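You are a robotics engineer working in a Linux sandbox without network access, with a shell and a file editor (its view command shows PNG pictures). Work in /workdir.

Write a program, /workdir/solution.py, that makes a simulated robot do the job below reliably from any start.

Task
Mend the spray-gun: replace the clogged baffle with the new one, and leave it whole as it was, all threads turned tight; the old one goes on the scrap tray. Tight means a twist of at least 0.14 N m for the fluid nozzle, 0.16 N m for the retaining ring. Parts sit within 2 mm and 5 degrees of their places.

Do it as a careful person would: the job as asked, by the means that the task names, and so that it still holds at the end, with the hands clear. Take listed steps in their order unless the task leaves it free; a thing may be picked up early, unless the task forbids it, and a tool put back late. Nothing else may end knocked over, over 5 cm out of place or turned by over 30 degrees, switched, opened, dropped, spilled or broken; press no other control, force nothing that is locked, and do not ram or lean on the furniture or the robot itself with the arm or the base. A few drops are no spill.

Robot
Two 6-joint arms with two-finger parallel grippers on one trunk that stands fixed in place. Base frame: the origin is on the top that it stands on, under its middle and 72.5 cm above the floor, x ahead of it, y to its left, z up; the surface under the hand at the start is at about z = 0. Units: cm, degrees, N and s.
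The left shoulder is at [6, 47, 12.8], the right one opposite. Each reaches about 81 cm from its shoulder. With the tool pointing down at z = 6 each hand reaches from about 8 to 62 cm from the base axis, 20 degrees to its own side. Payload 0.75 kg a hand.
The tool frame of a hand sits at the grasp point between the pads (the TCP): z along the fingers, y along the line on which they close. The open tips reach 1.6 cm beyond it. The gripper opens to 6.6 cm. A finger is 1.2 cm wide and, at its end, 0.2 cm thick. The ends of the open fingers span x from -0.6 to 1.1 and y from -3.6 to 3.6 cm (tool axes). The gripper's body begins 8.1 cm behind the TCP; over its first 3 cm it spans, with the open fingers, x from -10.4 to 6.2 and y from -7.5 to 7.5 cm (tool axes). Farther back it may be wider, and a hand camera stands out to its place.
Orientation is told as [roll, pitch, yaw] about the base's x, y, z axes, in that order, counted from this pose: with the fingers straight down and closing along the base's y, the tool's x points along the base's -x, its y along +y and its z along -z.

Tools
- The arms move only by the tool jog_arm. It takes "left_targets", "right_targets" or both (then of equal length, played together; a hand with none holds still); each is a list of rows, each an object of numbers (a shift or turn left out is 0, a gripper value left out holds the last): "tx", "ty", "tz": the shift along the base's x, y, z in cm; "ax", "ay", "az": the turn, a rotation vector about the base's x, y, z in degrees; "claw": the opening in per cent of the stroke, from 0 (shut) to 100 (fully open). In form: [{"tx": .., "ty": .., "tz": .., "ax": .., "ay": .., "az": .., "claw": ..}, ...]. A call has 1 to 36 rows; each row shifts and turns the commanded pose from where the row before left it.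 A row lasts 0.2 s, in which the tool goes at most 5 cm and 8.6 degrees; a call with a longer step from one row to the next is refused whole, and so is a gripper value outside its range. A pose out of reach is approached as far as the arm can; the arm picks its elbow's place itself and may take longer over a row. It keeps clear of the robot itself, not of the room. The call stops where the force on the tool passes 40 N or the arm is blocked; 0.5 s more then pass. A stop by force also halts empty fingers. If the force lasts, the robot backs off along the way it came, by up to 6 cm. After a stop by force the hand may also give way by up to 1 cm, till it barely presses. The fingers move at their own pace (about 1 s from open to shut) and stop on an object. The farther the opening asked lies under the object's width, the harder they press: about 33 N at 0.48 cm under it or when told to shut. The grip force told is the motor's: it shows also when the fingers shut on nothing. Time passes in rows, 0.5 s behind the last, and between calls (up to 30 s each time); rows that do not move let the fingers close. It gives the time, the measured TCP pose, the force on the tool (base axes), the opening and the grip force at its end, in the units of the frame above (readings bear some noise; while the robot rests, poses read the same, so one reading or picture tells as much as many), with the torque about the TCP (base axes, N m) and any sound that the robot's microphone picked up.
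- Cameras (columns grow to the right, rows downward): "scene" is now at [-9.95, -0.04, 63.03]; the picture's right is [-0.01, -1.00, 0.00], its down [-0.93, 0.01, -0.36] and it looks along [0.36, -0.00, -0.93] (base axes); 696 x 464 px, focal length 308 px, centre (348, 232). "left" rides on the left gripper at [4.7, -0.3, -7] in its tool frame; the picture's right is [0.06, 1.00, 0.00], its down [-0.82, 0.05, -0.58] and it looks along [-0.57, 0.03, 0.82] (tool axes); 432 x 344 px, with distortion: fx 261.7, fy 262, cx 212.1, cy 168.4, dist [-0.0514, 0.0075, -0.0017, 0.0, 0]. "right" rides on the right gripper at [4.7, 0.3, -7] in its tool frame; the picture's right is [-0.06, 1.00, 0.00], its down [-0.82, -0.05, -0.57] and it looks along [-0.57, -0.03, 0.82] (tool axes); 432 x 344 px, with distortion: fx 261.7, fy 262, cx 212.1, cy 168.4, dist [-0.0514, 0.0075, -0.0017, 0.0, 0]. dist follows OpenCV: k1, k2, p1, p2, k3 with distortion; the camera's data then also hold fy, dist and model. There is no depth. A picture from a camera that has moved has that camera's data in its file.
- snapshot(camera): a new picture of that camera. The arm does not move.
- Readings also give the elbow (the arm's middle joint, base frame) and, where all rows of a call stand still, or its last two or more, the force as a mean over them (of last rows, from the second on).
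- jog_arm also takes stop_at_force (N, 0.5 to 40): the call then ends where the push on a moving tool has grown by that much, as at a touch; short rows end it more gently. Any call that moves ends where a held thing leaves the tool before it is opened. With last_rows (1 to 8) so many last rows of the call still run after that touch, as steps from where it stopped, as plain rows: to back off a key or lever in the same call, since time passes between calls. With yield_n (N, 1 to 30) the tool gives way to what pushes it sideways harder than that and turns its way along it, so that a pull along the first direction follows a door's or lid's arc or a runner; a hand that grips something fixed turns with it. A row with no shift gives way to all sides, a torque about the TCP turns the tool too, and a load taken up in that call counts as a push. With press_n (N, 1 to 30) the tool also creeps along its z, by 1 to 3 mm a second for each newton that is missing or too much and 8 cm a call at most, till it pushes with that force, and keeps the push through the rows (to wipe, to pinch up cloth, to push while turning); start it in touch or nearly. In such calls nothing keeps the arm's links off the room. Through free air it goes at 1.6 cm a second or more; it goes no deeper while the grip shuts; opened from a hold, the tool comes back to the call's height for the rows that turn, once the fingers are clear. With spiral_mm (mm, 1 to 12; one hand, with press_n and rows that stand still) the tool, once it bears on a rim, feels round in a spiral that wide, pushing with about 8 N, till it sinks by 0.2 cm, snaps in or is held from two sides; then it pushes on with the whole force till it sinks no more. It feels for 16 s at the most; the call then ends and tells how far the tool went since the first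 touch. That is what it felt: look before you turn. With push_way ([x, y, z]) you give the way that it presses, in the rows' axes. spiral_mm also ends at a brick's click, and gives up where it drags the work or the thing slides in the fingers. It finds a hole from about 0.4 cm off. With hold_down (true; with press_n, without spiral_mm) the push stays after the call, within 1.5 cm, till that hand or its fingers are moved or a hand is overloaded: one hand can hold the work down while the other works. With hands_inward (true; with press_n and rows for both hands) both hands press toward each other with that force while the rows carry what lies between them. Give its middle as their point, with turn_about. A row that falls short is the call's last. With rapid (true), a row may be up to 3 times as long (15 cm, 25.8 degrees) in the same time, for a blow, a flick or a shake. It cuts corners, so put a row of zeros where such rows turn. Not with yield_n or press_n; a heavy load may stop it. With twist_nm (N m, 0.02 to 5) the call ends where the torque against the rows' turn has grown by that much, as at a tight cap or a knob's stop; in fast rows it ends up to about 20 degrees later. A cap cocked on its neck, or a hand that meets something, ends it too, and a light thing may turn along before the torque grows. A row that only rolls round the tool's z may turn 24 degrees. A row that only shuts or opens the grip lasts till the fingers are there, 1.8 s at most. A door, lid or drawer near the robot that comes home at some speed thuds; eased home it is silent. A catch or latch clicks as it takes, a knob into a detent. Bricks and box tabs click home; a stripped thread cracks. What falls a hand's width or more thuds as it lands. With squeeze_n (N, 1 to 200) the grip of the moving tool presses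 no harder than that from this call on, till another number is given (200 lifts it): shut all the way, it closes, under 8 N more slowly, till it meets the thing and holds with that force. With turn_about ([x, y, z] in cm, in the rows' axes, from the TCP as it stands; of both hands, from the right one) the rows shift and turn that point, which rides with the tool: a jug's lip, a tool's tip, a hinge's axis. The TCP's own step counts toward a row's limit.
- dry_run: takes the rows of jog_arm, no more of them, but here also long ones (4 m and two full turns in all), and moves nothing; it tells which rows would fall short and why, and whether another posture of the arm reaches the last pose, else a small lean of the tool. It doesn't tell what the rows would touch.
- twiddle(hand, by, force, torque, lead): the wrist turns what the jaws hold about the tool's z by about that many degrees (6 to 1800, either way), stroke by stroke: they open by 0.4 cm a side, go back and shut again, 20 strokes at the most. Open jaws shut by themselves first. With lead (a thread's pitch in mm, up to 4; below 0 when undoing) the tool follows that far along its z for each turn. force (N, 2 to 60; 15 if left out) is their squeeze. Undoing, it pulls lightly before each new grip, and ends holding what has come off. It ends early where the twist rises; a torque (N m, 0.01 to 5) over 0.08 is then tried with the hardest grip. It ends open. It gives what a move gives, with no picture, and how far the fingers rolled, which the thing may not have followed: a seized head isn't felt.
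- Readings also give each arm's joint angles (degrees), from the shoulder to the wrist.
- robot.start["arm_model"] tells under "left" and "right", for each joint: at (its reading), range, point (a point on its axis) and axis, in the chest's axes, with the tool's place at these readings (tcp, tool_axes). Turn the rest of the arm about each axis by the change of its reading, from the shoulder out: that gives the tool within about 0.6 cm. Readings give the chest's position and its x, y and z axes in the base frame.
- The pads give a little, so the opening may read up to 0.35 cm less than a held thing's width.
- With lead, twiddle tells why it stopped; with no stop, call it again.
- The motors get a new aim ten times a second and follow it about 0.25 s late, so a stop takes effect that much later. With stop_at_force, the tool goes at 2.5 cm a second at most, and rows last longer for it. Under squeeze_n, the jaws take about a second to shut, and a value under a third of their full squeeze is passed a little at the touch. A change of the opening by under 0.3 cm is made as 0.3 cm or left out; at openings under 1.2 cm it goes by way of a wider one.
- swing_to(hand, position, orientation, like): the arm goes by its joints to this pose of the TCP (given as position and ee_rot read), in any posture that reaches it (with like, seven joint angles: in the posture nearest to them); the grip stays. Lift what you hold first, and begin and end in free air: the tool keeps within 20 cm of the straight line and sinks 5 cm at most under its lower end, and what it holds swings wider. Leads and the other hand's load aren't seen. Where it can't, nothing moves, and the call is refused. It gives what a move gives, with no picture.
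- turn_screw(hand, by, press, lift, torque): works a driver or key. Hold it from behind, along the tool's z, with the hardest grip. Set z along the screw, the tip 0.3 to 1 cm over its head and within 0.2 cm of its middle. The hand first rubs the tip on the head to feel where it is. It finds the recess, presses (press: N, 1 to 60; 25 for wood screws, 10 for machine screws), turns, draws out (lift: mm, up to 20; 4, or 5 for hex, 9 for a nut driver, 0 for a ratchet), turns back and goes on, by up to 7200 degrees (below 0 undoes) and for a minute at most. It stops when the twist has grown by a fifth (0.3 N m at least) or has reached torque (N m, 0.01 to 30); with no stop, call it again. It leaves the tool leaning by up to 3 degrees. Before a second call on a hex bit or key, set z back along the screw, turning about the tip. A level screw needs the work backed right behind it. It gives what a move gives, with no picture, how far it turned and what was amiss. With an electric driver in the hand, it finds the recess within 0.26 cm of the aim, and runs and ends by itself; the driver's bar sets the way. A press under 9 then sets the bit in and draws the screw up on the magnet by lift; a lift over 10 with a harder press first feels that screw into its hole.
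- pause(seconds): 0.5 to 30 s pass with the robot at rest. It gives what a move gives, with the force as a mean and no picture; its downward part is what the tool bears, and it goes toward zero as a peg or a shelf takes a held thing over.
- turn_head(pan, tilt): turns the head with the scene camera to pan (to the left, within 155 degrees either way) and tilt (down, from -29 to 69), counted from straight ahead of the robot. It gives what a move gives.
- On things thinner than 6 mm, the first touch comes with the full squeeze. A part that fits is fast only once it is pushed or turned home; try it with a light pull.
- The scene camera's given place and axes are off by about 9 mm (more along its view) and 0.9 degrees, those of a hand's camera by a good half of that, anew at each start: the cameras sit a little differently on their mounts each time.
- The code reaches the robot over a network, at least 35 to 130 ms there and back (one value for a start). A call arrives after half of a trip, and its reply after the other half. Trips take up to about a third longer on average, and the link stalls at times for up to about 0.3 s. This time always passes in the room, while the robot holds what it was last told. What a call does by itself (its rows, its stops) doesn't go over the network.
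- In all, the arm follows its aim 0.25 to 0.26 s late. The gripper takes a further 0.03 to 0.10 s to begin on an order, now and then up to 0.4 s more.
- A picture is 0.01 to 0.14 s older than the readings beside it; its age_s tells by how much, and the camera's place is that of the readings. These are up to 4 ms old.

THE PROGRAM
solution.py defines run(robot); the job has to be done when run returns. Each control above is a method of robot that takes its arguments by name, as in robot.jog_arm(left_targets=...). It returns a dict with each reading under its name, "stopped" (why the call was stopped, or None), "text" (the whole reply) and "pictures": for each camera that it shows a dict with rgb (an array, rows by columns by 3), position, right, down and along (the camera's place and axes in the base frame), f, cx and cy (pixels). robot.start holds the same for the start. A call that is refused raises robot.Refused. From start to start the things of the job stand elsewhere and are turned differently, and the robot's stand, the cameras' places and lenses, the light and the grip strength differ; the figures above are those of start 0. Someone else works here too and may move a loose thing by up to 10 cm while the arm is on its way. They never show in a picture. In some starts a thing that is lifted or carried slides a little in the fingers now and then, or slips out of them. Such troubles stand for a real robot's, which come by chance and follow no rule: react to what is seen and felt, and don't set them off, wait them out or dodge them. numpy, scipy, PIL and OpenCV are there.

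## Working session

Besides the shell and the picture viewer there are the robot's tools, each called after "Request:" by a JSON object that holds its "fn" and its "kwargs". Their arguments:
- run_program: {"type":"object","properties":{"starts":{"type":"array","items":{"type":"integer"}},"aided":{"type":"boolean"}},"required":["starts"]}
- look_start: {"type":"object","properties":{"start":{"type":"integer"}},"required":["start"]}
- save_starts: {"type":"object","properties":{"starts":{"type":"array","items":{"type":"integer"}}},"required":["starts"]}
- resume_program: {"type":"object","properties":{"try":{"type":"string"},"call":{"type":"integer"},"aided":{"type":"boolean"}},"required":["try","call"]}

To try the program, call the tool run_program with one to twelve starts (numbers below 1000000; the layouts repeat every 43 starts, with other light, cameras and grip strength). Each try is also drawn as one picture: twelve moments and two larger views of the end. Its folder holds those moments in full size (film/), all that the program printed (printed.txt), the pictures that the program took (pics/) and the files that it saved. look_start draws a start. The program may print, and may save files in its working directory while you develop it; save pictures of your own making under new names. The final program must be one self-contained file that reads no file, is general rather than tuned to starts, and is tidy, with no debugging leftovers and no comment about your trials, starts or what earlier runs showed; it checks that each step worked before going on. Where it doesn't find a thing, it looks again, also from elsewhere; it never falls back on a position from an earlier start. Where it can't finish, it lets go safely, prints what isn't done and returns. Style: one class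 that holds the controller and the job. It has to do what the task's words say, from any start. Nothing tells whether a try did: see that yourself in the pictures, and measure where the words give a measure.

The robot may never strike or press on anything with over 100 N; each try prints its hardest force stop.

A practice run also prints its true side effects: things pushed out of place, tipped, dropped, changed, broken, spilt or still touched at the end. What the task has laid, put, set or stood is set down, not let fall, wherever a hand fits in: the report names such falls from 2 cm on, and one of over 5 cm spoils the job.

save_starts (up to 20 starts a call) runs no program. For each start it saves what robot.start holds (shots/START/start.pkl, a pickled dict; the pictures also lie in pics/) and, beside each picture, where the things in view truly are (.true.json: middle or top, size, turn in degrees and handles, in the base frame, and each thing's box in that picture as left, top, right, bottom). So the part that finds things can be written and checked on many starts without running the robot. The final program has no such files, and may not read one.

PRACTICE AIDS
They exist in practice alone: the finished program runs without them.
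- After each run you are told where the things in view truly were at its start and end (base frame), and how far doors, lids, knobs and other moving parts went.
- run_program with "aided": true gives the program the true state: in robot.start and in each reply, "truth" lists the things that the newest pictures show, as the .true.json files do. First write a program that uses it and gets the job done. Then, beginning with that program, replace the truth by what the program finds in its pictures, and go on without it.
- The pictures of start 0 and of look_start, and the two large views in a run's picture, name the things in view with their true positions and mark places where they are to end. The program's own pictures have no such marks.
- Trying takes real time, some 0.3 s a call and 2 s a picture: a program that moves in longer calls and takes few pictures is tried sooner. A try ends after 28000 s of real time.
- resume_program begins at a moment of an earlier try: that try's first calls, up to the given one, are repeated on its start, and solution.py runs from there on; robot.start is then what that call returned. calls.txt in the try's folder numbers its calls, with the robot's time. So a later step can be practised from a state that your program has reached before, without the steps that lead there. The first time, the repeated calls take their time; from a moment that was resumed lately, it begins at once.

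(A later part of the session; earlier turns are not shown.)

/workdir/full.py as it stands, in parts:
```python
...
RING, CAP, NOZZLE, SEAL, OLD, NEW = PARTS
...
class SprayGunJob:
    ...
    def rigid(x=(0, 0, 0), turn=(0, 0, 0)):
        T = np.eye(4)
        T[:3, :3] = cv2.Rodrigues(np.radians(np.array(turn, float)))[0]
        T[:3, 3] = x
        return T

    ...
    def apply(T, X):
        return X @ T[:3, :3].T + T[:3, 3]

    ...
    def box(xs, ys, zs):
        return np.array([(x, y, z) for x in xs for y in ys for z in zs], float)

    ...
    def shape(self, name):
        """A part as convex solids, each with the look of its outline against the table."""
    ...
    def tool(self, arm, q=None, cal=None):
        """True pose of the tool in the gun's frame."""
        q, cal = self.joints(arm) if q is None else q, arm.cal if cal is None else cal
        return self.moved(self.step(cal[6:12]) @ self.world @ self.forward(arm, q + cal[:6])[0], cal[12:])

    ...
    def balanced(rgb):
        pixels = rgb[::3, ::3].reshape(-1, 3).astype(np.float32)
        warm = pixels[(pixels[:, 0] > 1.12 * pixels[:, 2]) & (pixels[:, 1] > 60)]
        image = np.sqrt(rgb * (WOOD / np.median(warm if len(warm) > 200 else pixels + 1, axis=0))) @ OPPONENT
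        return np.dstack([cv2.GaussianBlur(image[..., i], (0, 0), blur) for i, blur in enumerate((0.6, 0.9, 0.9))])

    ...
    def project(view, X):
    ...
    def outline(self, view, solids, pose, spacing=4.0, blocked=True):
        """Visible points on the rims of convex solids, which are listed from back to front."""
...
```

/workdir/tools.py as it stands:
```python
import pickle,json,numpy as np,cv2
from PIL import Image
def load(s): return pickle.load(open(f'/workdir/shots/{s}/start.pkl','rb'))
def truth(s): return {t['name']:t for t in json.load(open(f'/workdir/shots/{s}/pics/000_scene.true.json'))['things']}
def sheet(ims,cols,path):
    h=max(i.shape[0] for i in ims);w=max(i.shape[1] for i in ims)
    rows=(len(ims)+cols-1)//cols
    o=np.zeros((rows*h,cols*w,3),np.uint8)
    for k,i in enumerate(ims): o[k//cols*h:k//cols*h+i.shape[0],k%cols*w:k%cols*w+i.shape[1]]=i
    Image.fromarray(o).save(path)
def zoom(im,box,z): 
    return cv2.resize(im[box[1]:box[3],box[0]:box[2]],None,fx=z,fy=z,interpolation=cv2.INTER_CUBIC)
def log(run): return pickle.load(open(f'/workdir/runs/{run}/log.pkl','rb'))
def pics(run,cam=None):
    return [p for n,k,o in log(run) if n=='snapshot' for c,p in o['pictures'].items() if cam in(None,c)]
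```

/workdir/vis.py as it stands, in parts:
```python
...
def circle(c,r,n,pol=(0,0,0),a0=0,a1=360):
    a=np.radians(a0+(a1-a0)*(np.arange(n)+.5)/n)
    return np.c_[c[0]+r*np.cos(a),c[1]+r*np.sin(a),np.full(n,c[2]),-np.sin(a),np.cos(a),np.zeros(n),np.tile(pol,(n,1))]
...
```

```bash
cd /workdir; cat runs/013_start12/log.txt | cut -c1-230
```

```text
layout 12 twiddle [27.  9.  0.]
   0    0.0  > begin
   4    5.0    find_gun True [0.89, 0.52]
   4    5.0    > survey
   5    5.0      find_tray True [0.44, 0.9]
   5    5.0      locate 1 scene new baffle [0.43, 0.28, 0.12] [ 3.14 15.31  0.07] true [ 3.  14.5] 0.00 yaw 52.0 tilt 0
   6    5.0    calibrate_mount  -> True p [-2.28 35.44 32.51] zax [-0.1 -0.3] yaw 0.0 F [4.6, -1.5, 2.8] Tz 0.01 gap 6.6 0.0
   7    5.0    calibrate_mount  -> True p [ -2.38 -52.62  32.26] zax [ 0.  -0.3] yaw -0.0 F [5.1, 0.6, 2.5] Tz 0.03 gap 6.6 0.1
   7    5.0    > calibrate [((0, 9, 27), -90, 0), ((0, 4, 22.5), -90, 0), ((-4, 0, 23), 0, 0), ((0, -3, 21.5), 80, 0), ((0, 2, 20.5), -90, 0)]
   8   11.7      travel [ 0.  9. 27.] -> None p [ 0.02  9.1  26.  ] zax [-1.2  1.4] yaw -89.9 F [-3.8, 5.9, -5.1] Tz 0.01 gap 6.6 0.0
   9   11.7      sight 4 True [0.79] change [ 0.81 -0.08  0.26  2.5  -0.81  0.43] at [ 0.83  9.02 26.26]
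  10   14.1      travel [ 0.   4.  22.5] -> None p [-0.01  3.95 22.72] zax [-0.03 -0.26] yaw -90.0 F [1.3, -0.5, 3.0] Tz -0.02 gap 6.6 0.1
  11   14.1      sight 5 True [0.79] change [-0.07  0.   -0.05  0.06  0.06 -0.02] at [-0.08  3.95 22.67]
  12   18.6      travel [-4.  0. 23.] -> None p [-4.2   0.19 22.59] zax [0.22 0.75] yaw -0.1 F [-2.1, 5.3, -1.9] Tz 0.01 gap 6.6 0.1
  13   18.6      sight 6 True [0.74] change [-0.05  0.08 -0.03 -0.2   0.6  -0.08] at [-4.25  0.27 22.56]
  14   22.7      travel [ 0.  -3.  21.5] -> None p [-0.05 -2.88 21.37] zax [0.13 0.53] yaw 79.8 F [-5.0, 8.1, -2.5] Tz 0.02 gap 6.6 0.0
  15   22.7      sight 7 True [0.69] change [-0.06 -0.02 -0.05 -0.4  -0.21  0.05] at [-0.11 -2.9  21.32]
  16   29.6      travel [ 0.   2.  20.5] -> None p [ 0.07  1.59 20.54] zax [ 0.04 -0.67] yaw -89.8 F [1.7, -3.8, -0.2] Tz 0.02 gap 6.6 0.0
  17   29.6      sight 8 True [0.75] change [ 0.05 -0.03  0.    0.41 -0.26 -0.  ] at [ 0.11  1.56 20.54]
  17   29.6  > take_off retaining ring
  18   31.6    travel [-0.04 -0.22 20.  ] 6.25 -> None p [-0.33  0.04 20.05] zax [-0.34  0.13] yaw -100.0 F [-3.9, 7.5, -3.4] Tz 0.03 gap 6.3 0.0
  19   31.6    sight 9 True [0.74] change [ 0.01 -0.01  0.02 -0.01 -0.06 -0.01] at [-0.33  0.03 20.07]
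  21   33.8    sight 10 True [0.48] change [-0.01  0.01 -0.05  0.02 -0.04  0.03] at [ 0.07 -0.32 15.71]
  22   36.0    sink_to [-0.04 -0.22 13.45] -> None p [-0.02 -0.23 13.56] zax [ 0.19 -0.08] yaw -100.0 F [1.3, -1.4, 2.9] Tz 0.03 gap 6.3 0.1
  29   41.6    trim True 7 [ 0.05 -0.06  0.07 -0.18 -0.17  0.13]
  30   43.3    close_on retaining ring [ 0.   0.  10.8] -> None p [ 0.11 -0.27 13.38] zax [ 0.36 -0.22] yaw -100.0 F [-2.7, 5.5, 0.4] Tz -0.14 gap 4.6 32.8
  31   48.7    turn 10.8 -100 80 -> None p [ 0.18  0.14 13.46] zax [ 0.16 -0.07] yaw 79.8 F [0.6, -2.2, 8.5] Tz -0.06 gap 4.6 31.9
  33   50.5    let_go  -> None p [ 0.27  0.19 13.48] zax [ 0.49 -0.04] yaw 80.1 F [0.2, 0.6, -0.9] Tz 0.0 gap 6.1 0.1
  38   58.9    trim True 4 [-0.04 -0.02 -0.04  0.14  0.39 -0.17]
  39   60.5    close_on retaining ring [ 0.   0.  10.9] -> None p [ 0.14 -0.1  13.3 ] zax [-0.2  0.1] yaw -100.0 F [5.5, -4.5, -0.5] Tz -0.05 gap 4.54 33.3
  40   65.9    turn 10.9 -100 80 -> None p [ 0.16  0.02 13.41] zax [ 0.17 -0.48] yaw 79.7 F [4.1, -5.6, 7.3] Tz -0.08 gap 4.54 33.6
  42   67.9    let_go  -> None p [ 0.21 -0.11 13.31] zax [ 0.51 -0.86] yaw 79.9 F [2.1, -4.8, 2.1] Tz -0.02 gap 6.13 0.0
  45   74.7    trim True 2 [-0.02  0.04 -0.02  0.18  0.07 -0.16]
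  46   76.2    close_on retaining ring [ 0.  0. 11.] -> None p [ 0.11 -0.2  13.68] zax [0.19 0.02] yaw -100.3 F [-1.2, 3.4, -5.2] Tz 0.0 gap 4.54 32.8
  47   81.6    turn 11.0 -100 80 -> None p [ 0.17  0.06 13.77] zax [0.2  0.13] yaw 79.5 F [1.2, -0.1, 8.3] Tz -0.08 gap 4.54 33.1
  49   83.4    let_go  -> None p [ 0.18 -0.09 13.97] zax [ 0.36 -0.11] yaw 79.7 F [-2.4, 6.0, -2.6] Tz -0.03 gap 6.13 0.0
  52   90.2    trim True 2 [-0.   -0.07 -0.   -0.1  -0.27 -0.35]
  53   92.0    close_on retaining ring [ 0.   0.  11.1] -> None p [ 0.12 -0.13 13.59] zax [0.45 0.17] yaw -99.8 F [6.2, -6.5, 1.1] Tz -0.06 gap 4.56 32.7
  54   97.4    turn 11.1 -100 80 -> None p [ 0.16 -0.04 13.68] zax [ 0.25 -0.19] yaw 79.8 F [4.3, -6.2, 4.5] Tz -0.03 gap 4.56 33.1
  56   99.2    let_go  -> None p [ 0.15 -0.06 13.69] zax [ 0.5  -0.04] yaw 80.1 F [1.2, 0.5, 1.0] Tz 0.01 gap 6.17 0.1
  59  106.0    trim True 2 [-0.02  0.08 -0.05  0.47  0.01 -0.14]
  60  107.7    close_on retaining ring [ 0.   0.  11.2] -> None p [ 0.13 -0.09 13.68] zax [0.21 0.53] yaw -99.9 F [0.8, 2.3, -4.2] Tz -0.02 gap 4.59 32.9
  61  113.1    turn 11.2 -100 80 -> None p [ 0.14 -0.04 13.79] zax [ 0.07 -0.05] yaw 79.8 F [5.4, -5.3, 7.0] Tz -0.07 gap 4.58 33.4
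  63  114.8    let_go  -> None p [ 0.18 -0.05 13.78] zax [ 0.15 -0.17] yaw 79.9 F [1.3, -1.7, 0.1] Tz -0.01 gap 6.18 0.0
  65  121.0    trim True 1 [ 0.05  0.04 -0.02  0.22 -0.25 -0.13]
  66  122.6    close_on retaining ring [ 0.   0.  11.3] -> None p [ 0.11 -0.07 13.79] zax [0.16 0.34] yaw -100.1 F [4.5, -6.2, -0.3] Tz 0.0 gap 4.62 32.6
  67  128.0    turn 11.3 -100 80 -> None p [ 0.14 -0.02 13.88] zax [ 0.26 -0.19] yaw 80.2 F [2.5, -4.0, 0.3] Tz -0.04 gap 4.6 32.6
  70  130.4    comes_free  -> True p [ 0.17  0.09 14.42] zax [0.03 0.16] yaw 80.3 F [-2.3, 0.5, -4.1] Tz 0.02 gap 4.6 33.2
  73  134.8    hold 11 retaining ring [0.8, 0.8] in hand [0.07 0.01 2.33] ax [0.97 0.08] gap 4.6 est [ 0.21  0.27 18.88] yaw 179.7 true [0.1 0.4] 18.70 yaw -77.0 tilt 1
  73  134.8  > park
  73  134.8    > survey
  74  134.8      find_tray True [0.44, 0.9]
  74  134.8      locate 12 scene new baffle [0.79, 0.28, 0.12] [ 3.02 14.53 -0.05] true [ 3.  14.5] 0.00 yaw 52.0 tilt 0
  74  134.8    free_spot  -> (array([12.,  7.,  0.]), -90) p [ 0.23  0.3  21.21] zax [0.14 1.08] yaw 80.5 F [-0.6, 0.6, -4.2] Tz -0.02 gap 4.6 32.5
  75  144.9    travel [11.99  6.89  8.33] -> None p [12.28  6.67  9.05] zax [0.3  0.41] yaw -89.8 F [1.7, -1.3, 2.0] Tz -0.01 gap 4.6 33.0
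  75  144.9    > set_down [12.  7.  0.] -90
  76  144.9      hold 13 retaining ring [0.9, 0.9] in hand [0.07 0.01 2.33] ax [0.99 0.06] gap 4.6 est [12.3   6.75  6.72] yaw 9.2 true [12.   6.9] 6.50 yaw 112.0 tilt 0
  78  147.5      hold 14 retaining ring [0.91, 0.91] in hand [0.07 0.02 2.33] ax [ 0.93 -0.03] gap 4.6 est [11.93  7.1   1.93] yaw 9.0 true [11.6  7.2] 1.80 yaw 112.0 tilt 0
  79  149.9      sink_to [11.98  6.89  3.03] -> None p [11.92  6.77  3.03] zax [0.24 0.82] yaw -89.9 F [0.8, -0.5, 2.2] Tz 0.0 gap 4.6 32.4
  83  153.0      lower [11.98  6.89  1.33] -> True p [12.06  6.88  2.41] zax [0.12 0.81] yaw -90.1 F [1.5, -0.8, 12.0] Tz -0.01 gap 4.6 32.9
  85  154.8      let_go  -> None p [12.06  6.88  2.42] zax [0.12 0.81] yaw -90.1 F [1.0, -1.2, 1.1] Tz 0.01 gap 6.1 0.0
  87  156.6      locate 15 left retaining ring [0.71, 0.13, 0.08] [11.96  6.92  0.1 ] true [11.8  7.1] 0.00 yaw 112.0 tilt 0
  87  156.6  > take_off air cap
  88  160.6    travel [ 0.   -0.22 20.  ] 4.56 -> None p [ 0.04 -0.28 20.06] zax [ 0.02 -0.05] yaw -90.2 F [4.8, -7.8, 2.8] Tz -0.03 gap 4.51 0.1
  89  160.6    sight 16 True [0.77] change [ 0.01 -0.11  0.13  0.29  0.02 -0.01] at [ 0.06 -0.38 20.18]
  91  162.1    sight 17 True [0.77] change [ 0.    0.03  0.01  0.09 -0.01 -0.02] at [ 0.03 -0.31 18.48]
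  92  164.9    sink_to [ 0.   -0.22 16.4 ] -> None p [ 0.02 -0.11 16.47] zax [ 0.08 -0.08] yaw -90.1 F [1.2, -2.7, 2.7] Tz 0.0 gap 4.51 0.1
  94  166.5    trim True 2 [-0.06  0.04  0.04 -0.38  0.02  0.11]
  95  167.7    close_on air cap [ 0.   0.  13.8] -> None p [ 0.05 -0.17 16.26] zax [ 0.08 -0.38] yaw -89.9 F [0.5, -0.6, 2.7] Tz 0.0 gap 2.85 32.8
  98  171.2    hold 18 air cap [0.59, 0.6] in hand [0.09 0.   2.36] ax [-0.18  0.02] gap 2.85 est [-0.17  0.32 19.09] yaw 8.7 true [-0.3  0.4] 18.90 yaw -81.0 tilt 0
  98  171.2  > park
  98  171.2    > survey
  99  171.2      find_tray True [0.45, 0.9]
  99  171.2      locate 19 scene retaining ring [0.28, 0.24, 0.23] None true [11.8  7.1] 0.00 yaw 112.0 tilt 0
  99  171.2      locate 19 scene new baffle [0.79, 0.18, 0.13] [ 3.03 14.53 -0.05] true [ 3.  14.5] 0.00 yaw 52.0 tilt 0
  99  171.2    free_spot  -> (array([-10.,  12.,   0.]), -90) p [-0.17  0.24 21.45] zax [-0.09 -0.27] yaw -89.7 F [-0.1, 0.1, -3.9] Tz 0.0 gap 2.85 33.5
 100  177.6    travel [-10.01  11.92   8.36] -> None p [-9.9  11.72  8.84] zax [ 0.26 -0.51] yaw -90.5 F [-0.3, -0.7, 3.0] Tz 0.01 gap 2.85 33.3
 100  177.6    > set_down [-10.  12.   0.] -90
 101  177.6      hold 20 air cap [0.66, 0.65] in hand [-0.04  0.    2.49] ax [ 0.8  -0.04] gap 2.85 est [-9.88 11.65  6.35] yaw 8.2 true [-10.2  11.7] 6.20 yaw -82.0 tilt 0
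 103  179.9      hold 21 air cap [0.66, 0.66] in hand [-0.06  0.01  2.52] ax [ 0.71 -0.05] gap 2.85 est [-10.02  11.97   2.07] yaw 9.2 true [-10.4  11.9] 2.00 yaw -81.0 tilt 1
 104  182.1      sink_to [-10.01  12.02   3.22] -> None p [-10.01  11.88   3.24] zax [0.02 0.61] yaw -90.0 F [0.0, -1.4, 3.3] Tz 0.0 gap 2.85 33.2
 108  185.2      lower [-10.01  12.02   1.52] -> True p [-10.    11.92   2.55] zax [0.09 0.59] yaw -90.2 F [-1.3, 0.4, 18.9] Tz -0.09 gap 2.85 32.8
 110  187.0      let_go  -> None p [-9.97 11.9   2.55] zax [0.08 0.4 ] yaw -90.2 F [-0.1, -1.0, 0.9] Tz 0.03 gap 4.46 0.0
 112  188.8      locate 22 left air cap [0.64, 0.56, 0.55] [-10.13  11.94  -0.11] true [-10.3  11.9] 0.00 yaw -81.0 tilt 0
 112  188.8  > take_off fluid nozzle
 113  194.8    travel [-0.04 -0.22 20.  ] 3.66 -> None p [-0.01 -0.25 19.52] zax [-0.33  0.64] yaw -99.7 F [-4.4, 7.8, -3.6] Tz 0.01 gap 3.64 0.1
 114  194.8    sight 23 True [0.62] change [ 0.    0.   -0.05 -0.05  0.01 -0.01] at [-0.   -0.25 19.47]
 116  196.4    sight 24 True [0.62] change [-0.01 -0.   -0.1  -0.08  0.03 -0.03] at [ 0.12 -0.34 17.93]
 117  199.2    sink_to [-0.04 -0.22 15.9 ] -> None p [ 0.01 -0.28 15.86] zax [ 0.26 -0.25] yaw -100.1 F [1.2, -0.6, 2.7] Tz -0.01 gap 3.64 0.0
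 118  200.0    trim True 1 [ 0.    0.04 -0.04 -0.04 -0.22  0.38]
 119  201.2    close_on fluid nozzle [ 0.   0.  13.8] -> None p [ 0.11 -0.12 15.55] zax [ 0.59 -0.22] yaw -99.6 F [4.3, -4.9, 6.9] Tz -0.04 gap 2.06 33.1
 120  206.6    turn 13.8 -100 80 -> None p [ 0.14 -0.12 15.64] zax [ 0.16 -0.12] yaw 79.6 F [6.8, -10.2, 0.7] Tz -0.03 gap 2.04 33.0
 122  208.3    let_go  -> None p [ 0.12 -0.08 15.65] zax [0.21 0.07] yaw 79.8 F [-1.2, 1.9, -1.6] Tz 0.02 gap 3.54 0.0
 123  213.6    trim True 0 [-0.1   0.09 -0.05  0.17 -0.16  0.08]
 124  214.6    close_on fluid nozzle [ 0.    0.   13.86] -> None p [ 0.13 -0.11 15.77] zax [ 0.37 -0.17] yaw -100.2 F [5.1, -4.3, 1.2] Tz 0.0 gap 1.96 33.6
 125  220.0    turn 13.86 -100 80 -> None p [ 0.13 -0.13 15.84] zax [-0.09 -0.27] yaw 79.4 F [3.0, -6.1, 4.1] Tz -0.03 gap 1.95 32.8
 127  221.8    let_go  -> None p [ 0.09 -0.16 15.85] zax [-0.25 -0.44] yaw 79.1 F [-1.8, 1.1, -0.7] Tz 0.02 gap 3.55 0.0
 129  227.8    trim True 1 [-0.02  0.06 -0.02  0.29  0.35 -0.21]
 130  229.0    close_on fluid nozzle [ 0.    0.   13.93] -> None p [ 0.15 -0.12 15.99] zax [-0.03  0.33] yaw -100.1 F [0.0, 2.7, -3.9] Tz -0.01 gap 1.93 32.9
 131  234.4    turn 13.93 -100 80 -> None p [ 0.14 -0.13 16.03] zax [ 0.16 -0.12] yaw 79.6 F [3.5, -5.4, 1.4] Tz -0.04 gap 1.93 33.6
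 133  236.2    let_go  -> None p [ 0.09 -0.12 16.02] zax [ 0.19 -0.03] yaw 79.7 F [-1.5, 3.5, -2.1] Tz -0.05 gap 3.54 0.0
 136  243.1    trim True 2 [-0.07  0.08  0.04  0.22  0.04  0.09]
 137  244.3    close_on fluid nozzle [ 0.  0. 14.] -> None p [ 0.14 -0.17 16.01] zax [ 0.31 -0.06] yaw -99.8 F [3.8, -4.6, -0.1] Tz -0.03 gap 1.93 32.6
 138  249.7    turn 14.0 -100 80 -> None p [ 0.12 -0.07 16.06] zax [ 0.3  -0.05] yaw 80.0 F [4.4, -6.7, 4.1] Tz -0.06 gap 1.93 32.9
 140  251.5    let_go  -> None p [ 0.09 -0.03 16.09] zax [0.23 0.06] yaw 80.1 F [-1.9, 3.3, -2.8] Tz -0.01 gap 3.54 0.0
 142  257.5    trim True 1 [-0.08  0.02  0.01  0.23  0.06 -0.4 ]
 143  259.1    close_on fluid nozzle [ 0.    0.   14.06] -> None p [ 0.14 -0.1  16.08] zax [0.13 0.19] yaw -100.3 F [0.1, -0.4, -1.9] Tz 0.03 gap 1.93 33.0
 144  264.5    turn 14.06 -100 80 -> None p [ 0.14 -0.12 16.14] zax [ 0.1  -0.41] yaw 79.6 F [3.6, -7.3, 5.8] Tz -0.05 gap 1.93 32.8
 146  266.2    let_go  -> None p [ 0.19 -0.15 16.14] zax [ 0.3  -0.46] yaw 79.8 F [2.3, -3.8, 1.7] Tz 0.0 gap 3.54 0.1
 150  273.8    trim True 3 [ 0.01 -0.   -0.01 -0.15 -0.28 -0.1 ]
 151  274.8    close_on fluid nozzle [ 0.    0.   14.12] -> None p [ 0.1  -0.31 16.08] zax [ 0.52 -0.51] yaw -100.1 F [0.7, -0.9, -0.3] Tz 0.0 gap 1.95 32.8
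 152  280.2    turn 14.12 -100 80 -> None p [ 0.19  0.03 16.15] zax [-0.04 -0.18] yaw 80.0 F [3.2, -4.7, 5.0] Tz -0.04 gap 1.95 33.1
 156  283.5    comes_free  -> True p [ 0.2   0.01 16.93] zax [-0.16 -0.25] yaw 79.9 F [-1.5, 0.9, -5.0] Tz 0.0 gap 1.95 33.0
 159  286.1    hold 25 fluid nozzle [0.49, 0.77] in hand [-0.35  0.01  2.68] ax [-13.99   0.1 ] gap 1.95 est [ 0.18  0.42 18.61] yaw 179.1 true [0. 0.] 19.40 yaw -77.0 tilt 0
 159  286.1  > park
 159  286.1    > survey
 160  286.1      find_tray True [0.46, 0.89]
 160  286.1      locate 26 scene retaining ring [0.26, 0.23, 0.22] None true [11.8  7.1] 0.00 yaw 112.0 tilt 0
 160  286.1      locate 26 scene air cap [0.65, 0.65, 0.63] [-10.63  11.74  -0.04] true [-10.3  11.9] 0.00 yaw -81.0 tilt 0
 160  286.1      locate 26 scene new baffle [0.8, 0.3, 0.14] [ 3.03 14.52 -0.05] true [ 3.  14.5] 0.00 yaw 52.0 tilt 0
 160  286.1    free_spot  -> (array([-16.,   0.,   0.]), -90) p [ 0.14  0.08 21.29] zax [-0.23 -0.13] yaw 80.0 F [0.2, 0.4, -4.7] Tz -0.01 gap 1.95 32.4
 161  297.6    travel [-16.01   0.99   8.52] -> None p [-15.96   0.81   8.71] zax [ -0.34 -14.47] yaw -90.5 F [-1.3, -1.3, 3.2] Tz -0.05 gap 1.95 33.1
 161  297.6    > set_down [-16.   0.   0.] -90
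 162  297.6      hold 27 fluid nozzle [0.61, 0.64] in hand [-0.29 -0.01  2.56] ax [-13.84  -0.08] gap 1.95 est [-15.99  -0.11   6.31] yaw 7.7 true [-16.1   0.7] 6.40 yaw 113.0 tilt 15
 164  299.3      hold 28 fluid nozzle [0.61, 0.61] in hand [-0.25 -0.01  2.5 ] ax [-13.75  -0.22] gap 1.95 est [-15.96  -0.01   2.28] yaw 8.2 true [-16.1   0.7] 2.30 yaw 114.0 tilt 15
 165  301.0      sink_to [-15.98   0.84   3.06] -> None p [-15.8    0.73   3.19] zax [  0.18 -13.85] yaw -89.7 F [0.2, -1.8, 2.9] Tz 0.0 gap 1.95 32.7
 172  306.5      lower [-15.98   0.84   1.36] -> True p [-15.92   0.74   2.19] zax [ -0.08 -14.23] yaw -90.1 F [-0.1, 5.9, 10.7] Tz -0.04 gap 1.95 33.1
 174  308.3      let_go  -> None p [-15.8    0.69   2.2 ] zax [ -0.21 -14.41] yaw -90.5 F [-0.3, -4.2, 0.0] Tz -0.01 gap 3.55 0.0
 176  310.1      locate 29 left fluid nozzle [0.88] [-16.08   0.38   0.15] true [-16.    0.2] 0.00 yaw 113.0 tilt 0
 176  310.1  > take_off seal ring
 177  313.7    travel [ 0.   -0.22 20.  ] 4.6 -> None p [ 0.1  -0.32 19.62] zax [-0.24  0.21] yaw -90.2 F [-4.1, 6.7, -3.6] Tz 0.04 gap 4.54 0.1
 178  313.7    sight 30 True [0.67] change [ 0.    0.   -0.04 -0.08  0.06  0.04] at [ 0.1  -0.31 19.58]
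 180  315.2    sight 31 True [0.66] change [ 0.01  0.   -0.04 -0.06  0.03  0.02] at [ 0.17 -0.34 17.11]
 181  317.5    sink_to [ 0.   -0.22 14.97] -> None p [-0.03 -0.06 14.83] zax [-0.23  0.13] yaw -89.8 F [1.7, -1.9, 2.8] Tz 0.0 gap 4.54 0.2
 191  325.4    trim True 10 [-0.03 -0.03 -0.02 -0.18 -0.26 -0.1 ]
 192  326.6    close_on seal ring [ 0.  0. 13.] -> None p [ 0.08 -0.2  14.78] zax [0.57 0.01] yaw -89.9 F [2.2, -1.7, 1.9] Tz -0.04 gap 2.98 33.2
 195  330.5    hold 32 seal ring [0.89, 0.89] in hand [ 0.15 -0.    1.84] ax [-0.38  0.24] gap 2.98 est [-0.33  0.33 19.69] yaw 1.2 true [-0.5  0.4] 19.70 yaw -88.0 tilt 0
 195  330.5  > park
 195  330.5    > survey
 196  330.5      find_tray True [0.46, 0.89]
 196  330.5      locate 33 scene retaining ring [0.28, 0.23, 0.2] None true [11.8  7.1] 0.00 yaw 112.0 tilt 0
 196  330.5      locate 33 scene air cap [0.66, 0.64, 0.64] [-10.47  11.71  -0.02] true [-10.3  11.9] 0.00 yaw -81.0 tilt 0
 196  330.5      locate 33 scene fluid nozzle [0.0] None true [-16.    0.2] 0.00 yaw 113.0 tilt 0
 196  330.5      locate 33 scene new baffle [0.43, 0.31, 0.11] [ 3.16 15.31  0.08] true [ 3.  14.5] 0.00 yaw 52.0 tilt 0
 196  330.5    free_spot  -> (array([14., 15.,  0.]), -90) p [-0.35  0.18 21.53] zax [0.6  0.12] yaw -89.9 F [0.8, 0.6, -4.2] Tz 0.0 gap 2.98 33.2
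 197  338.5    travel [13.99 14.87  7.84] -> None p [14.3  14.7   8.07] zax [ 0.44 -0.53] yaw -90.1 F [1.4, 0.3, 2.4] Tz -0.04 gap 2.98 32.9
 197  338.5    > set_down [14. 15.  0.] -90
 198  338.5      hold 34 seal ring [0.8, 0.85] in hand [ 0.1  -0.01  1.87] ax [0.13 0.43] gap 2.98 est [14.3  14.79  6.19] yaw 0.7 true [13.8 15. ] 6.20 yaw -88.0 tilt 1
 200  340.3      hold 35 seal ring [0.88, 0.9] in hand [ 0.09 -0.01  1.91] ax [0.3 0.4] gap 2.98 est [13.78 14.98  1.91] yaw 0.5 true [13.3 15.2] 2.00 yaw -88.0 tilt 0
 201  342.2      sink_to [13.99 14.9   2.61] -> None p [13.75 14.99  2.22] zax [0.02 0.57] yaw -89.7 F [-1.6, 0.5, 2.2] Tz 0.01 gap 2.98 33.3
 205  345.3      lower [13.99 14.9   0.91] -> True p [14.11 14.82  1.83] zax [0.7  0.14] yaw -89.8 F [-1.2, 0.3, 13.3] Tz -0.05 gap 2.98 32.8
 207  347.1      let_go  -> None p [14.13 14.81  1.85] zax [0.69 0.04] yaw -89.9 F [3.2, -2.0, -0.2] Tz -0.05 gap 4.49 0.0
 209  348.9      locate 36 left seal ring [0.84] [14.   14.86 -0.05] true [13.7 15.1] 0.00 yaw -88.0 tilt 0
 209  348.9  > scrap
 210  352.9    travel [-2.22 35.48 30.  ] -> None p [-2.23 35.55 30.44] zax [ 1.29 -0.27] yaw -0.1 F [0.2, -0.5, -4.6] Tz -0.01 gap 4.49 0.1
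 210  352.9    > calibrate [((0, -15, 26), 80, 5), ((0, -10, 22), 80, 15)]
 211  356.7      travel [  0. -15.  26.] -> None p [ -0.05 -14.91  24.77] zax [0.1  3.84] yaw 79.5 F [-4.1, -8.5, -4.3] Tz -0.01 gap 6.6 0.0
 212  356.7      sight 37 True [0.74] change [ 0.23 -1.11  0.49  0.67  3.93  2.89] at [  0.18 -16.02  25.26]
 213  359.1      travel [  0. -10.  22.] -> None p [ 0.12 -9.98 21.88] zax [ 2.84 14.62] yaw 80.0 F [0.3, 1.0, 2.7] Tz 0.03 gap 6.6 0.0
 214  359.1      sight 38 True [0.74] change [ 0.27 -0.01  0.02 -0.27 -0.33 -0.04] at [ 0.39 -9.99 21.9 ]
 214  359.1    > calibrate [((0, -5, 21), 80, 26)]
 215  360.9      travel [ 0. -5. 21.] -> None p [ 0.03 -4.85 20.99] zax [ 4.26 24.77] yaw 80.2 F [1.2, 0.1, 2.5] Tz 0.04 gap 6.6 0.1
 216  360.9      sight 39 True [0.63] change [ 0.    0.05 -0.   -0.12  0.05  0.04] at [ 0.03 -4.8  20.99]
 216  360.9    > take_off clogged baffle 80 26
 217  362.7      travel [-0.06 -0.32 20.  ] 4.9 -> None p [ 0.03 -0.58 19.63] zax [ 4.12 24.55] yaw 80.3 F [-3.6, -10.3, -3.6] Tz 0.0 gap 4.9 0.1
 218  362.7      sight 40 True [0.56] change [-0.02  0.1  -0.08 -0.07 -0.16 -0.05] at [ 0.01 -0.48 19.56]
 220  364.4      sight 41 True [0.56] change [ 0.01 -0.01 -0.03 -0.02  0.17  0.06] at [-0.24 -0.21 16.3 ]
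 221  366.6      sink_to [-0.06 -0.32 14.17] -> None p [-0.19 -0.26 14.26] zax [ 4.54 24.62] yaw 79.7 F [0.3, 0.7, 3.4] Tz -0.02 gap 4.9 0.1
 223  368.1      trim True 2 [ 0.04 -0.06 -0.04 -0.17  0.24  0.25]
 224  369.3      close_on clogged baffle [ 0.   0.  11.8] -> None p [ 0.01 -0.52 13.77] zax [ 3.86 24.46] yaw 80.4 F [0.8, 0.1, 2.8] Tz -0.01 gap 3.23 33.4
 227  373.9      hold 42 clogged baffle [0.85, 0.86] in hand [ 0.19 -0.03  2.1 ] ax [-25.23  -0.07] gap 3.19 est [ 0.18  0.04 19.22] yaw -0.4 true [ 0.1 -0.1] 19.20 yaw -88.0 tilt 1
 227  373.9    > survey
 228  373.9      find_tray True [0.43, 0.89]
 228  373.9      locate 43 scene retaining ring [0.26, 0.22, 0.18] None true [11.8  7.1] 0.00 yaw 112.0 tilt 0
 228  373.9      locate 43 scene air cap [0.64, 0.63, 0.61] [-10.53  11.72  -0.02] true [-10.3  11.9] 0.00 yaw -81.0 tilt 0
 228  373.9      locate 43 scene fluid nozzle [0.0] None true [-16.    0.2] 0.00 yaw 113.0 tilt 0
 228  373.9      locate 43 scene seal ring [0.75] [13.79 15.01  0.04] true [13.7 15.1] 0.00 yaw -88.0 tilt 0
 228  373.9      locate 43 scene new baffle [0.81, 0.3, 0.14] [ 3.03 14.52 -0.05] true [ 3.  14.5] 0.00 yaw 52.0 tilt 0
 229  381.8    travel [  4.59 -25.5   11.92] -> None p [  4.59 -25.57  12.41] zax [13.2  22.05] yaw 59.6 F [-0.2, 1.3, 2.6] Tz 0.02 gap 3.19 33.6
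 230  381.8    hold 44 clogged baffle [0.86, 0.87] in hand [ 0.18 -0.03  2.12] ax [-25.15   0.12] gap 3.19 est [  5.02 -24.91  10.43] yaw -21.0 true [  4.8 -25.2] 10.40 yaw -109.0 tilt 2
Traceback (most recent call last):
  File "solution.py", line 1087, in run
    J.scrap()
    ~~~~~~~^^
  File "solution.py", line 1041, in f
    try: r = getattr(SprayGunJob, name)(self, *a, **k)
             ~~~~~~~~~~~~~~~~~~~~~~~~~~^^^^^^^^^^^^^^^
  File "solution.py", line 930, in scrap
    self.find_tray(self.check_hold(arm))
    ~~~~~~~~~~~~~~^^^^^^^^^^^^^^^^^^^^^^
  File "solution.py", line 1043, in f
    if after and arm: self.show(arm, '%s %s -> %s' % (name, ' '.join(str(np.round(x, 2)) if not isinstance(x, str) else x for x in args), r))
                      ~~~~~~~~~^^^^^^^^^^^^^^^^^^^^^^^^^^^^^^^^^^^^^^^^^^^^^^^^^^^^^^^^^^^^^^^^^^^^^^^^^^^^^^^^^^^^^^^^^^^^^^^^^^^^^^^^^^^^^^
  File "solution.py", line 1015, in show
    o = self.now; h = arm.name; T = self.tool(arm); R = T[:3, :3]
                      ^^^^^^^^
AttributeError: 'types.SimpleNamespace' object has no attribute 'name'
```

```bash
cd /workdir; for s in 0 1 4; do echo == $s; grep -n "locate\|sight\|mount" runs/013_start$s/log.txt | cut -c1-200; done; tail -32 runs/013_start4/log.txt | cut -c1-220
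```

```text
== 0
6:   5    3.8      locate 1 scene new baffle [0.41, 0.23, 0.13] [-5.13 17.17  0.03] true [-4.9 16.7] 0.00 yaw 157.0 tilt 0
7:   6    3.8    calibrate_mount  -> True p [12.87 35.71 32.44] zax [0. 0.] yaw -0.2 F [4.2, -1.8, 2.9] Tz 0.05 gap 6.6 0.1
8:   7    3.8    calibrate_mount  -> True p [ 13.01 -52.23  32.08] zax [-0.3 -0.1] yaw -0.1 F [5.9, 0.2, 4.3] Tz 0.0 gap 6.6 0.0
11:   9   10.2      sight 4 True [0.75] change [-0.19 -0.76  0.5   0.24  1.25  1.17] at [-0.23  8.43 26.54]
13:  11   12.2      sight 5 True [0.76] change [-0.   -0.   -0.06 -0.07 -0.03  0.02] at [ 0.04  3.93 22.5 ]
15:  13   16.7      sight 6 True [0.69] change [ 0.03 -0.03 -0.01 -0.45  0.53 -0.11] at [-3.97 -0.04 22.74]
17:  15   20.8      sight 7 True [0.67] change [-0.02  0.05 -0.09 -0.39 -0.38  0.11] at [-0.08 -3.01 21.3 ]
19:  17   27.5      sight 8 True [0.74] change [-0.02 -0.04  0.04  0.65 -0.05 -0.07] at [ 0.07  1.84 20.73]
22:  19   29.5    sight 9 True [0.67] change [ 0.   -0.01 -0.    0.05 -0.05 -0.02] at [ 0.01 -0.13 19.85]
23:  21   31.5    sight 10 True [0.59] change [-0.01 -0.   -0.06 -0.04 -0.   -0.06] at [-0.09 -0.19 15.72]
53:  63  124.3      locate 12 scene new baffle [0.9, 0.16, 0.14] [-5.01 16.77 -0.04] true [-4.9 16.7] 0.00 yaw 157.0 tilt 0
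62:  76  145.4      locate 15 left retaining ring [0.26, 0.24, 0.12] None true [-13.9   8. ] 0.00 yaw 105.0 tilt 0
== 1
6:   5    4.0      locate 1 scene new baffle [0.95, 0.1, 0.05] [ 9.35 -8.46  0.01] true [ 9.4 -8.4] 0.00 yaw -42.0 tilt 0
7:   6    4.0    calibrate_mount  -> True p [13.3  39.6  32.06] zax [-0.1  0. ] yaw -0.2 F [2.7, -1.7, 3.8] Tz 0.01 gap 6.6 0.0
8:   7    4.0    calibrate_mount  -> True p [ 13.2  -48.53  32.32] zax [0.1 0.1] yaw 0.3 F [4.2, 1.8, 3.1] Tz -0.03 gap 6.6 0.0
11:   9   10.7      sight 4 True [0.74] change [-0.67  0.51  0.17  0.94  1.22  0.81] at [-0.76  9.42 26.45]
13:  11   13.2      sight 5 True [0.74] change [ 0.05 -0.03 -0.08 -0.02 -0.01  0.03] at [ 0.05  4.07 22.05]
15:  13   17.7      sight 6 True [0.66] change [-0.1   0.14 -0.03 -0.45  0.5  -0.13] at [-3.96  0.1  22.89]
17:  15   22.0      sight 7 True [0.64] change [-0.09  0.06 -0.04 -0.34 -0.5   0.1 ] at [-0.07 -2.92 21.34]
19:  17   28.8      sight 8 True [0.76] change [ 0.09 -0.09  0.03  0.61  0.05  0.03] at [ 0.01  1.75 20.42]
22:  19   30.9    sight 9 True [0.71] change [ 0.03 -0.03 -0.01  0.05 -0.04 -0.03] at [ 0.16 -0.03 20.02]
23:  21   33.2    sight 10 True [0.62] change [ 0.06  0.01 -0.02 -0.02  0.01  0.03] at [-0.04 -0.26 15.79]
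53:  62  126.0      locate 12 scene new baffle [0.11, 0.08, 0.07] None true [ 9.4 -8.4] 0.00 yaw -42.0 tilt 0
62:  76  148.7      locate 15 left retaining ring [0.24, 0.24, 0.23] None true [-10.2  11.8] 0.00 yaw 106.0 tilt 0
== 4
6:   5    4.8      locate 1 scene new baffle [0.84, 0.26, 0.13] [-6.89 10.67 -0.01] true [-6.8 10.6] 0.00 yaw 141.0 tilt 0
7:   6    4.8    calibrate_mount  -> True p [ 3.98 36.48 32.54] zax [-0.  -0.4] yaw -0.2 F [3.8, -0.9, 3.2] Tz 0.01 gap 6.59 0.0
8:   7    4.8    calibrate_mount  -> True p [  4.23 -51.65  32.29] zax [-0.2 -0.1] yaw -0.1 F [4.6, -0.2, 3.8] Tz 0.04 gap 6.59 0.1
11:   9   11.0      sight 4 True [0.83] change [-1.5  -2.28  0.27 -1.31 -0.56  2.7 ] at [-1.4   6.63 26.42]
13:  11   13.0      sight 5 True [0.79] change [ 0.04 -0.04  0.02 -0.03 -0.08 -0.05] at [ 0.1   3.94 22.41]
15:  13   17.3      sight 6 True [0.75] change [-0.19  0.12 -0.05 -0.59  0.5  -0.09] at [-4.32  0.31 22.91]
17:  15   21.4      sight 7 True [0.71] change [-0.14 -0.03 -0.07 -0.33 -0.51  0.08] at [-0.03 -3.08 21.36]
19:  17   28.2      sight 8 True [0.78] change [ 0.12 -0.03  0.05  0.69  0.04 -0.  ] at [ 0.2   1.93 20.35]
22:  19   30.1    sight 9 True [0.75] change [ 0.05 -0.03 -0.02  0.04 -0.05 -0.03] at [-0.09  0.05 20.07]
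23:  21   32.3    sight 10 True [0.61] change [ 0.03 -0.02 -0.01  0.02  0.01  0.02] at [ 0.1  -0.48 15.65]
53:  62  121.9      locate 12 scene new baffle [0.83, 0.25, 0.11] [-6.9  10.67 -0.01] true [-6.8 10.6] 0.00 yaw 141.0 tilt 0
62:  75  142.8      locate 15 left retaining ring [0.73, 0.35, 0.26] [11.86  6.88  0.18] true [11.6  7.2] 0.00 yaw 108.0 tilt 0
65:  77  146.6    sight 16 True [0.76] change [-0.02  0.    0.01 -0.06  0.03 -0.04] at [-0.1  -0.19 20.01]
66:  79  148.1    sight 17 True [0.7] change [ 0.   -0.    0.01  0.02  0.02  0.02] at [-0.02 -0.48 18.59]
74:  88  157.2      locate 19 scene retaining ring [0.33, 0.23, 0.22] [ -3.42 -11.22   0.04] true [11.6  7.2] 0.00 yaw 108.0 tilt 0
75:  88  157.2      locate 19 scene new baffle [0.83, 0.23] [-6.9  10.66 -0.01] true [-6.8 10.6] 0.00 yaw 141.0 tilt 0
  88  157.2      find_tray True [0.42, 0.8]
  88  157.2      locate 19 scene retaining ring [0.33, 0.23, 0.22] [ -3.42 -11.22   0.04] true [11.6  7.2] 0.00 yaw 108.0 tilt 0
  88  157.2      locate 19 scene new baffle [0.83, 0.23] [-6.9  10.66 -0.01] true [-6.8 10.6] 0.00 yaw 141.0 tilt 0
  88  157.2    free_spot  -> (array([12.,  7.,  0.]), -90) p [ 0.05  0.21 21.12] zax [0.19 0.64] yaw -90.1 F [0.5, -1.5, -4.0] Tz -0.01 gap 2.88 33.0
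  89  162.7    travel [11.99  6.93  8.25] -> None p [11.93  6.83  8.32] zax [0.12 0.2 ] yaw -89.8 F [0.0, -1.1, 3.5] Tz -0.03 gap 2.88 33.0
  89  162.7    > set_down [12.  7.  0.] -90
  90  162.7      hold 20 air cap [0.67, 0.67] in hand [ 0.11 -0.01  2.2 ] ax [0.07 0.25] gap 2.88 est [11.92  6.94  6.13] yaw -0.1 true [11.6  7.3] 6.00 yaw -90.0 tilt 0
  92  164.7      hold 21 air cap [0.62, 0.63] in hand [-0.01  0.01  2.28] ax [0.5  0.37] gap 2.88 est [12.26  6.72  3.83] yaw -0.7 true [11.9  7.2] 3.80 yaw -90.0 tilt 1
  93  166.7      ! jog_arm {'stopped': 'stopped in row 4 (left hand): the force on the tool passed its limit at 53 N (the readings are from after the stop); the commanded pose is now the measured one'}
Traceback (most recent call last):
  File "solution.py", line 1086, in run
    J.take_off(A, name); J.park(A)
                         ~~~~~~^^^
  File "solution.py", line 1041, in f
    try: r = getattr(SprayGunJob, name)(self, *a, **k)
             ~~~~~~~~~~~~~~~~~~~~~~~~~~^^^^^^^^^^^^^^^
  File "solution.py", line 855, in park
    self.set_down(arm, foot, yaw)
    ~~~~~~~~~~~~~^^^^^^^^^^^^^^^^
  File "solution.py", line 1041, in f
    try: r = getattr(SprayGunJob, name)(self, *a, **k)
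             ~~~~~~~~~~~~~~~~~~~~~~~~~~^^^^^^^^^^^^^^^
  File "solution.py", line 842, in set_down
    self.sink_to(arm, self.carrying(arm, foot + (0, 0, 0.7), yaw))
    ~~~~~~~~~~~~^^^^^^^^^^^^^^^^^^^^^^^^^^^^^^^^^^^^^^^^^^^^^^^^^^
  File "solution.py", line 1041, in f
    try: r = getattr(SprayGunJob, name)(self, *a, **k)
             ~~~~~~~~~~~~~~~~~~~~~~~~~~^^^^^^^^^^^^^^^
  File "solution.py", line 793, in sink_to
    raise RuntimeError("the fingers met something")
RuntimeError: the fingers met something
```

```bash
cd /workdir; cat > dtools.py <<'E'
import pickle,sys,numpy as np,cv2,importlib
from types import SimpleNamespace as Record
from tools import load,truth,sheet,zoom,Image
from numpy.linalg import inv,norm
np.set_printoptions(precision=2,suppress=True,linewidth=220)
open('/workdir/full.py','w').write(open('/workdir/core.py').read()+'\n'+open('/workdir/job.py').read())
import full
from full import *
def job(s=0): return SprayGunJob(Record(start=load(s)))
def devlog(run):
    log,views,st=pickle.load(open(f'/workdir/runs/{run}/dev.pkl','rb'))
    V=[Record(**v) for v in views]
    for v in V: v.image=SprayGunJob.balanced(v.rgb)
    J=job(0)
    for k,x in st.items(): setattr(J,k,x)
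    return J,V,log
def draw(J,v,solids=None,pose=None,box=None,z=2,flip=None,gam=.7,uv=None):
    im=cv2.resize((255*(v.rgb/255.)**gam).astype(np.uint8),None,fx=z,fy=z,interpolation=cv2.INTER_CUBIC)
    if solids is not None: uv=J.project(v,J.apply(pose,J.outline(v,solids,pose,3,blocked=False)[:,:3]))
    for q in (uv if uv is not None else []): cv2.circle(im,tuple(int(a) for a in np.clip(((q+.5)*z-.5)*16,-1e6,1e6)),14,(0,255,0),-1,cv2.LINE_AA,4)
    if box: im=im[max(0,box[1])*z:box[3]*z,max(0,box[0])*z:box[2]*z]
    if flip or flip is None and v.arm!='scene': im=im[::-1,::-1]
    return np.ascontiguousarray(im)
def around(J,v,X,r):
    u=J.project(v,J.apply(inv(v.pose),np.array(X,float))).astype(int); return (u[0]-r,u[1]-r,u[0]+r,u[1]+r)
def tpose(J,v,name):
    t=v.truth[name]; c=np.array(t['centre'])-J.g; c[2]=t['foot_top_z'][0]
    return J.gun_place@J.rigid(c,(0,0,t['yaw']+90))
E
python3 - <<'E'
import sys; sys.path.insert(0,'/workdir')
from dtools import *
ims=[]
for run,i in (('013_start0',15),('013_start1',15),('013_start4',15),('013_start12',15),('013_start12',19),('013_start4',19)):
    J,V,log=devlog(run); v=V[i]; P=tpose(J,v,RING)
    r=110 if v.arm!='scene' else 55
    ims.append(draw(J,v,None,None,around(J,v,P[:3,3]+(0,0,2),r),z=220//r))
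J,V,log=devlog('013_start12')
for i in (25,27,29):
    v=V[i]; ims.append(draw(J,v,J.shape(NOZZLE),inv(v.mount)@v.hold@J.rigid() if i<29 else inv(v.pose)@tpose(J,v,NOZZLE),around(J,v,v.tool[:3,3] if i<29 else tpose(J,v,NOZZLE)[:3,3],55),z=4))
sheet(ims,3,'tmp/a.png')
E
```

```text
(no output)
```

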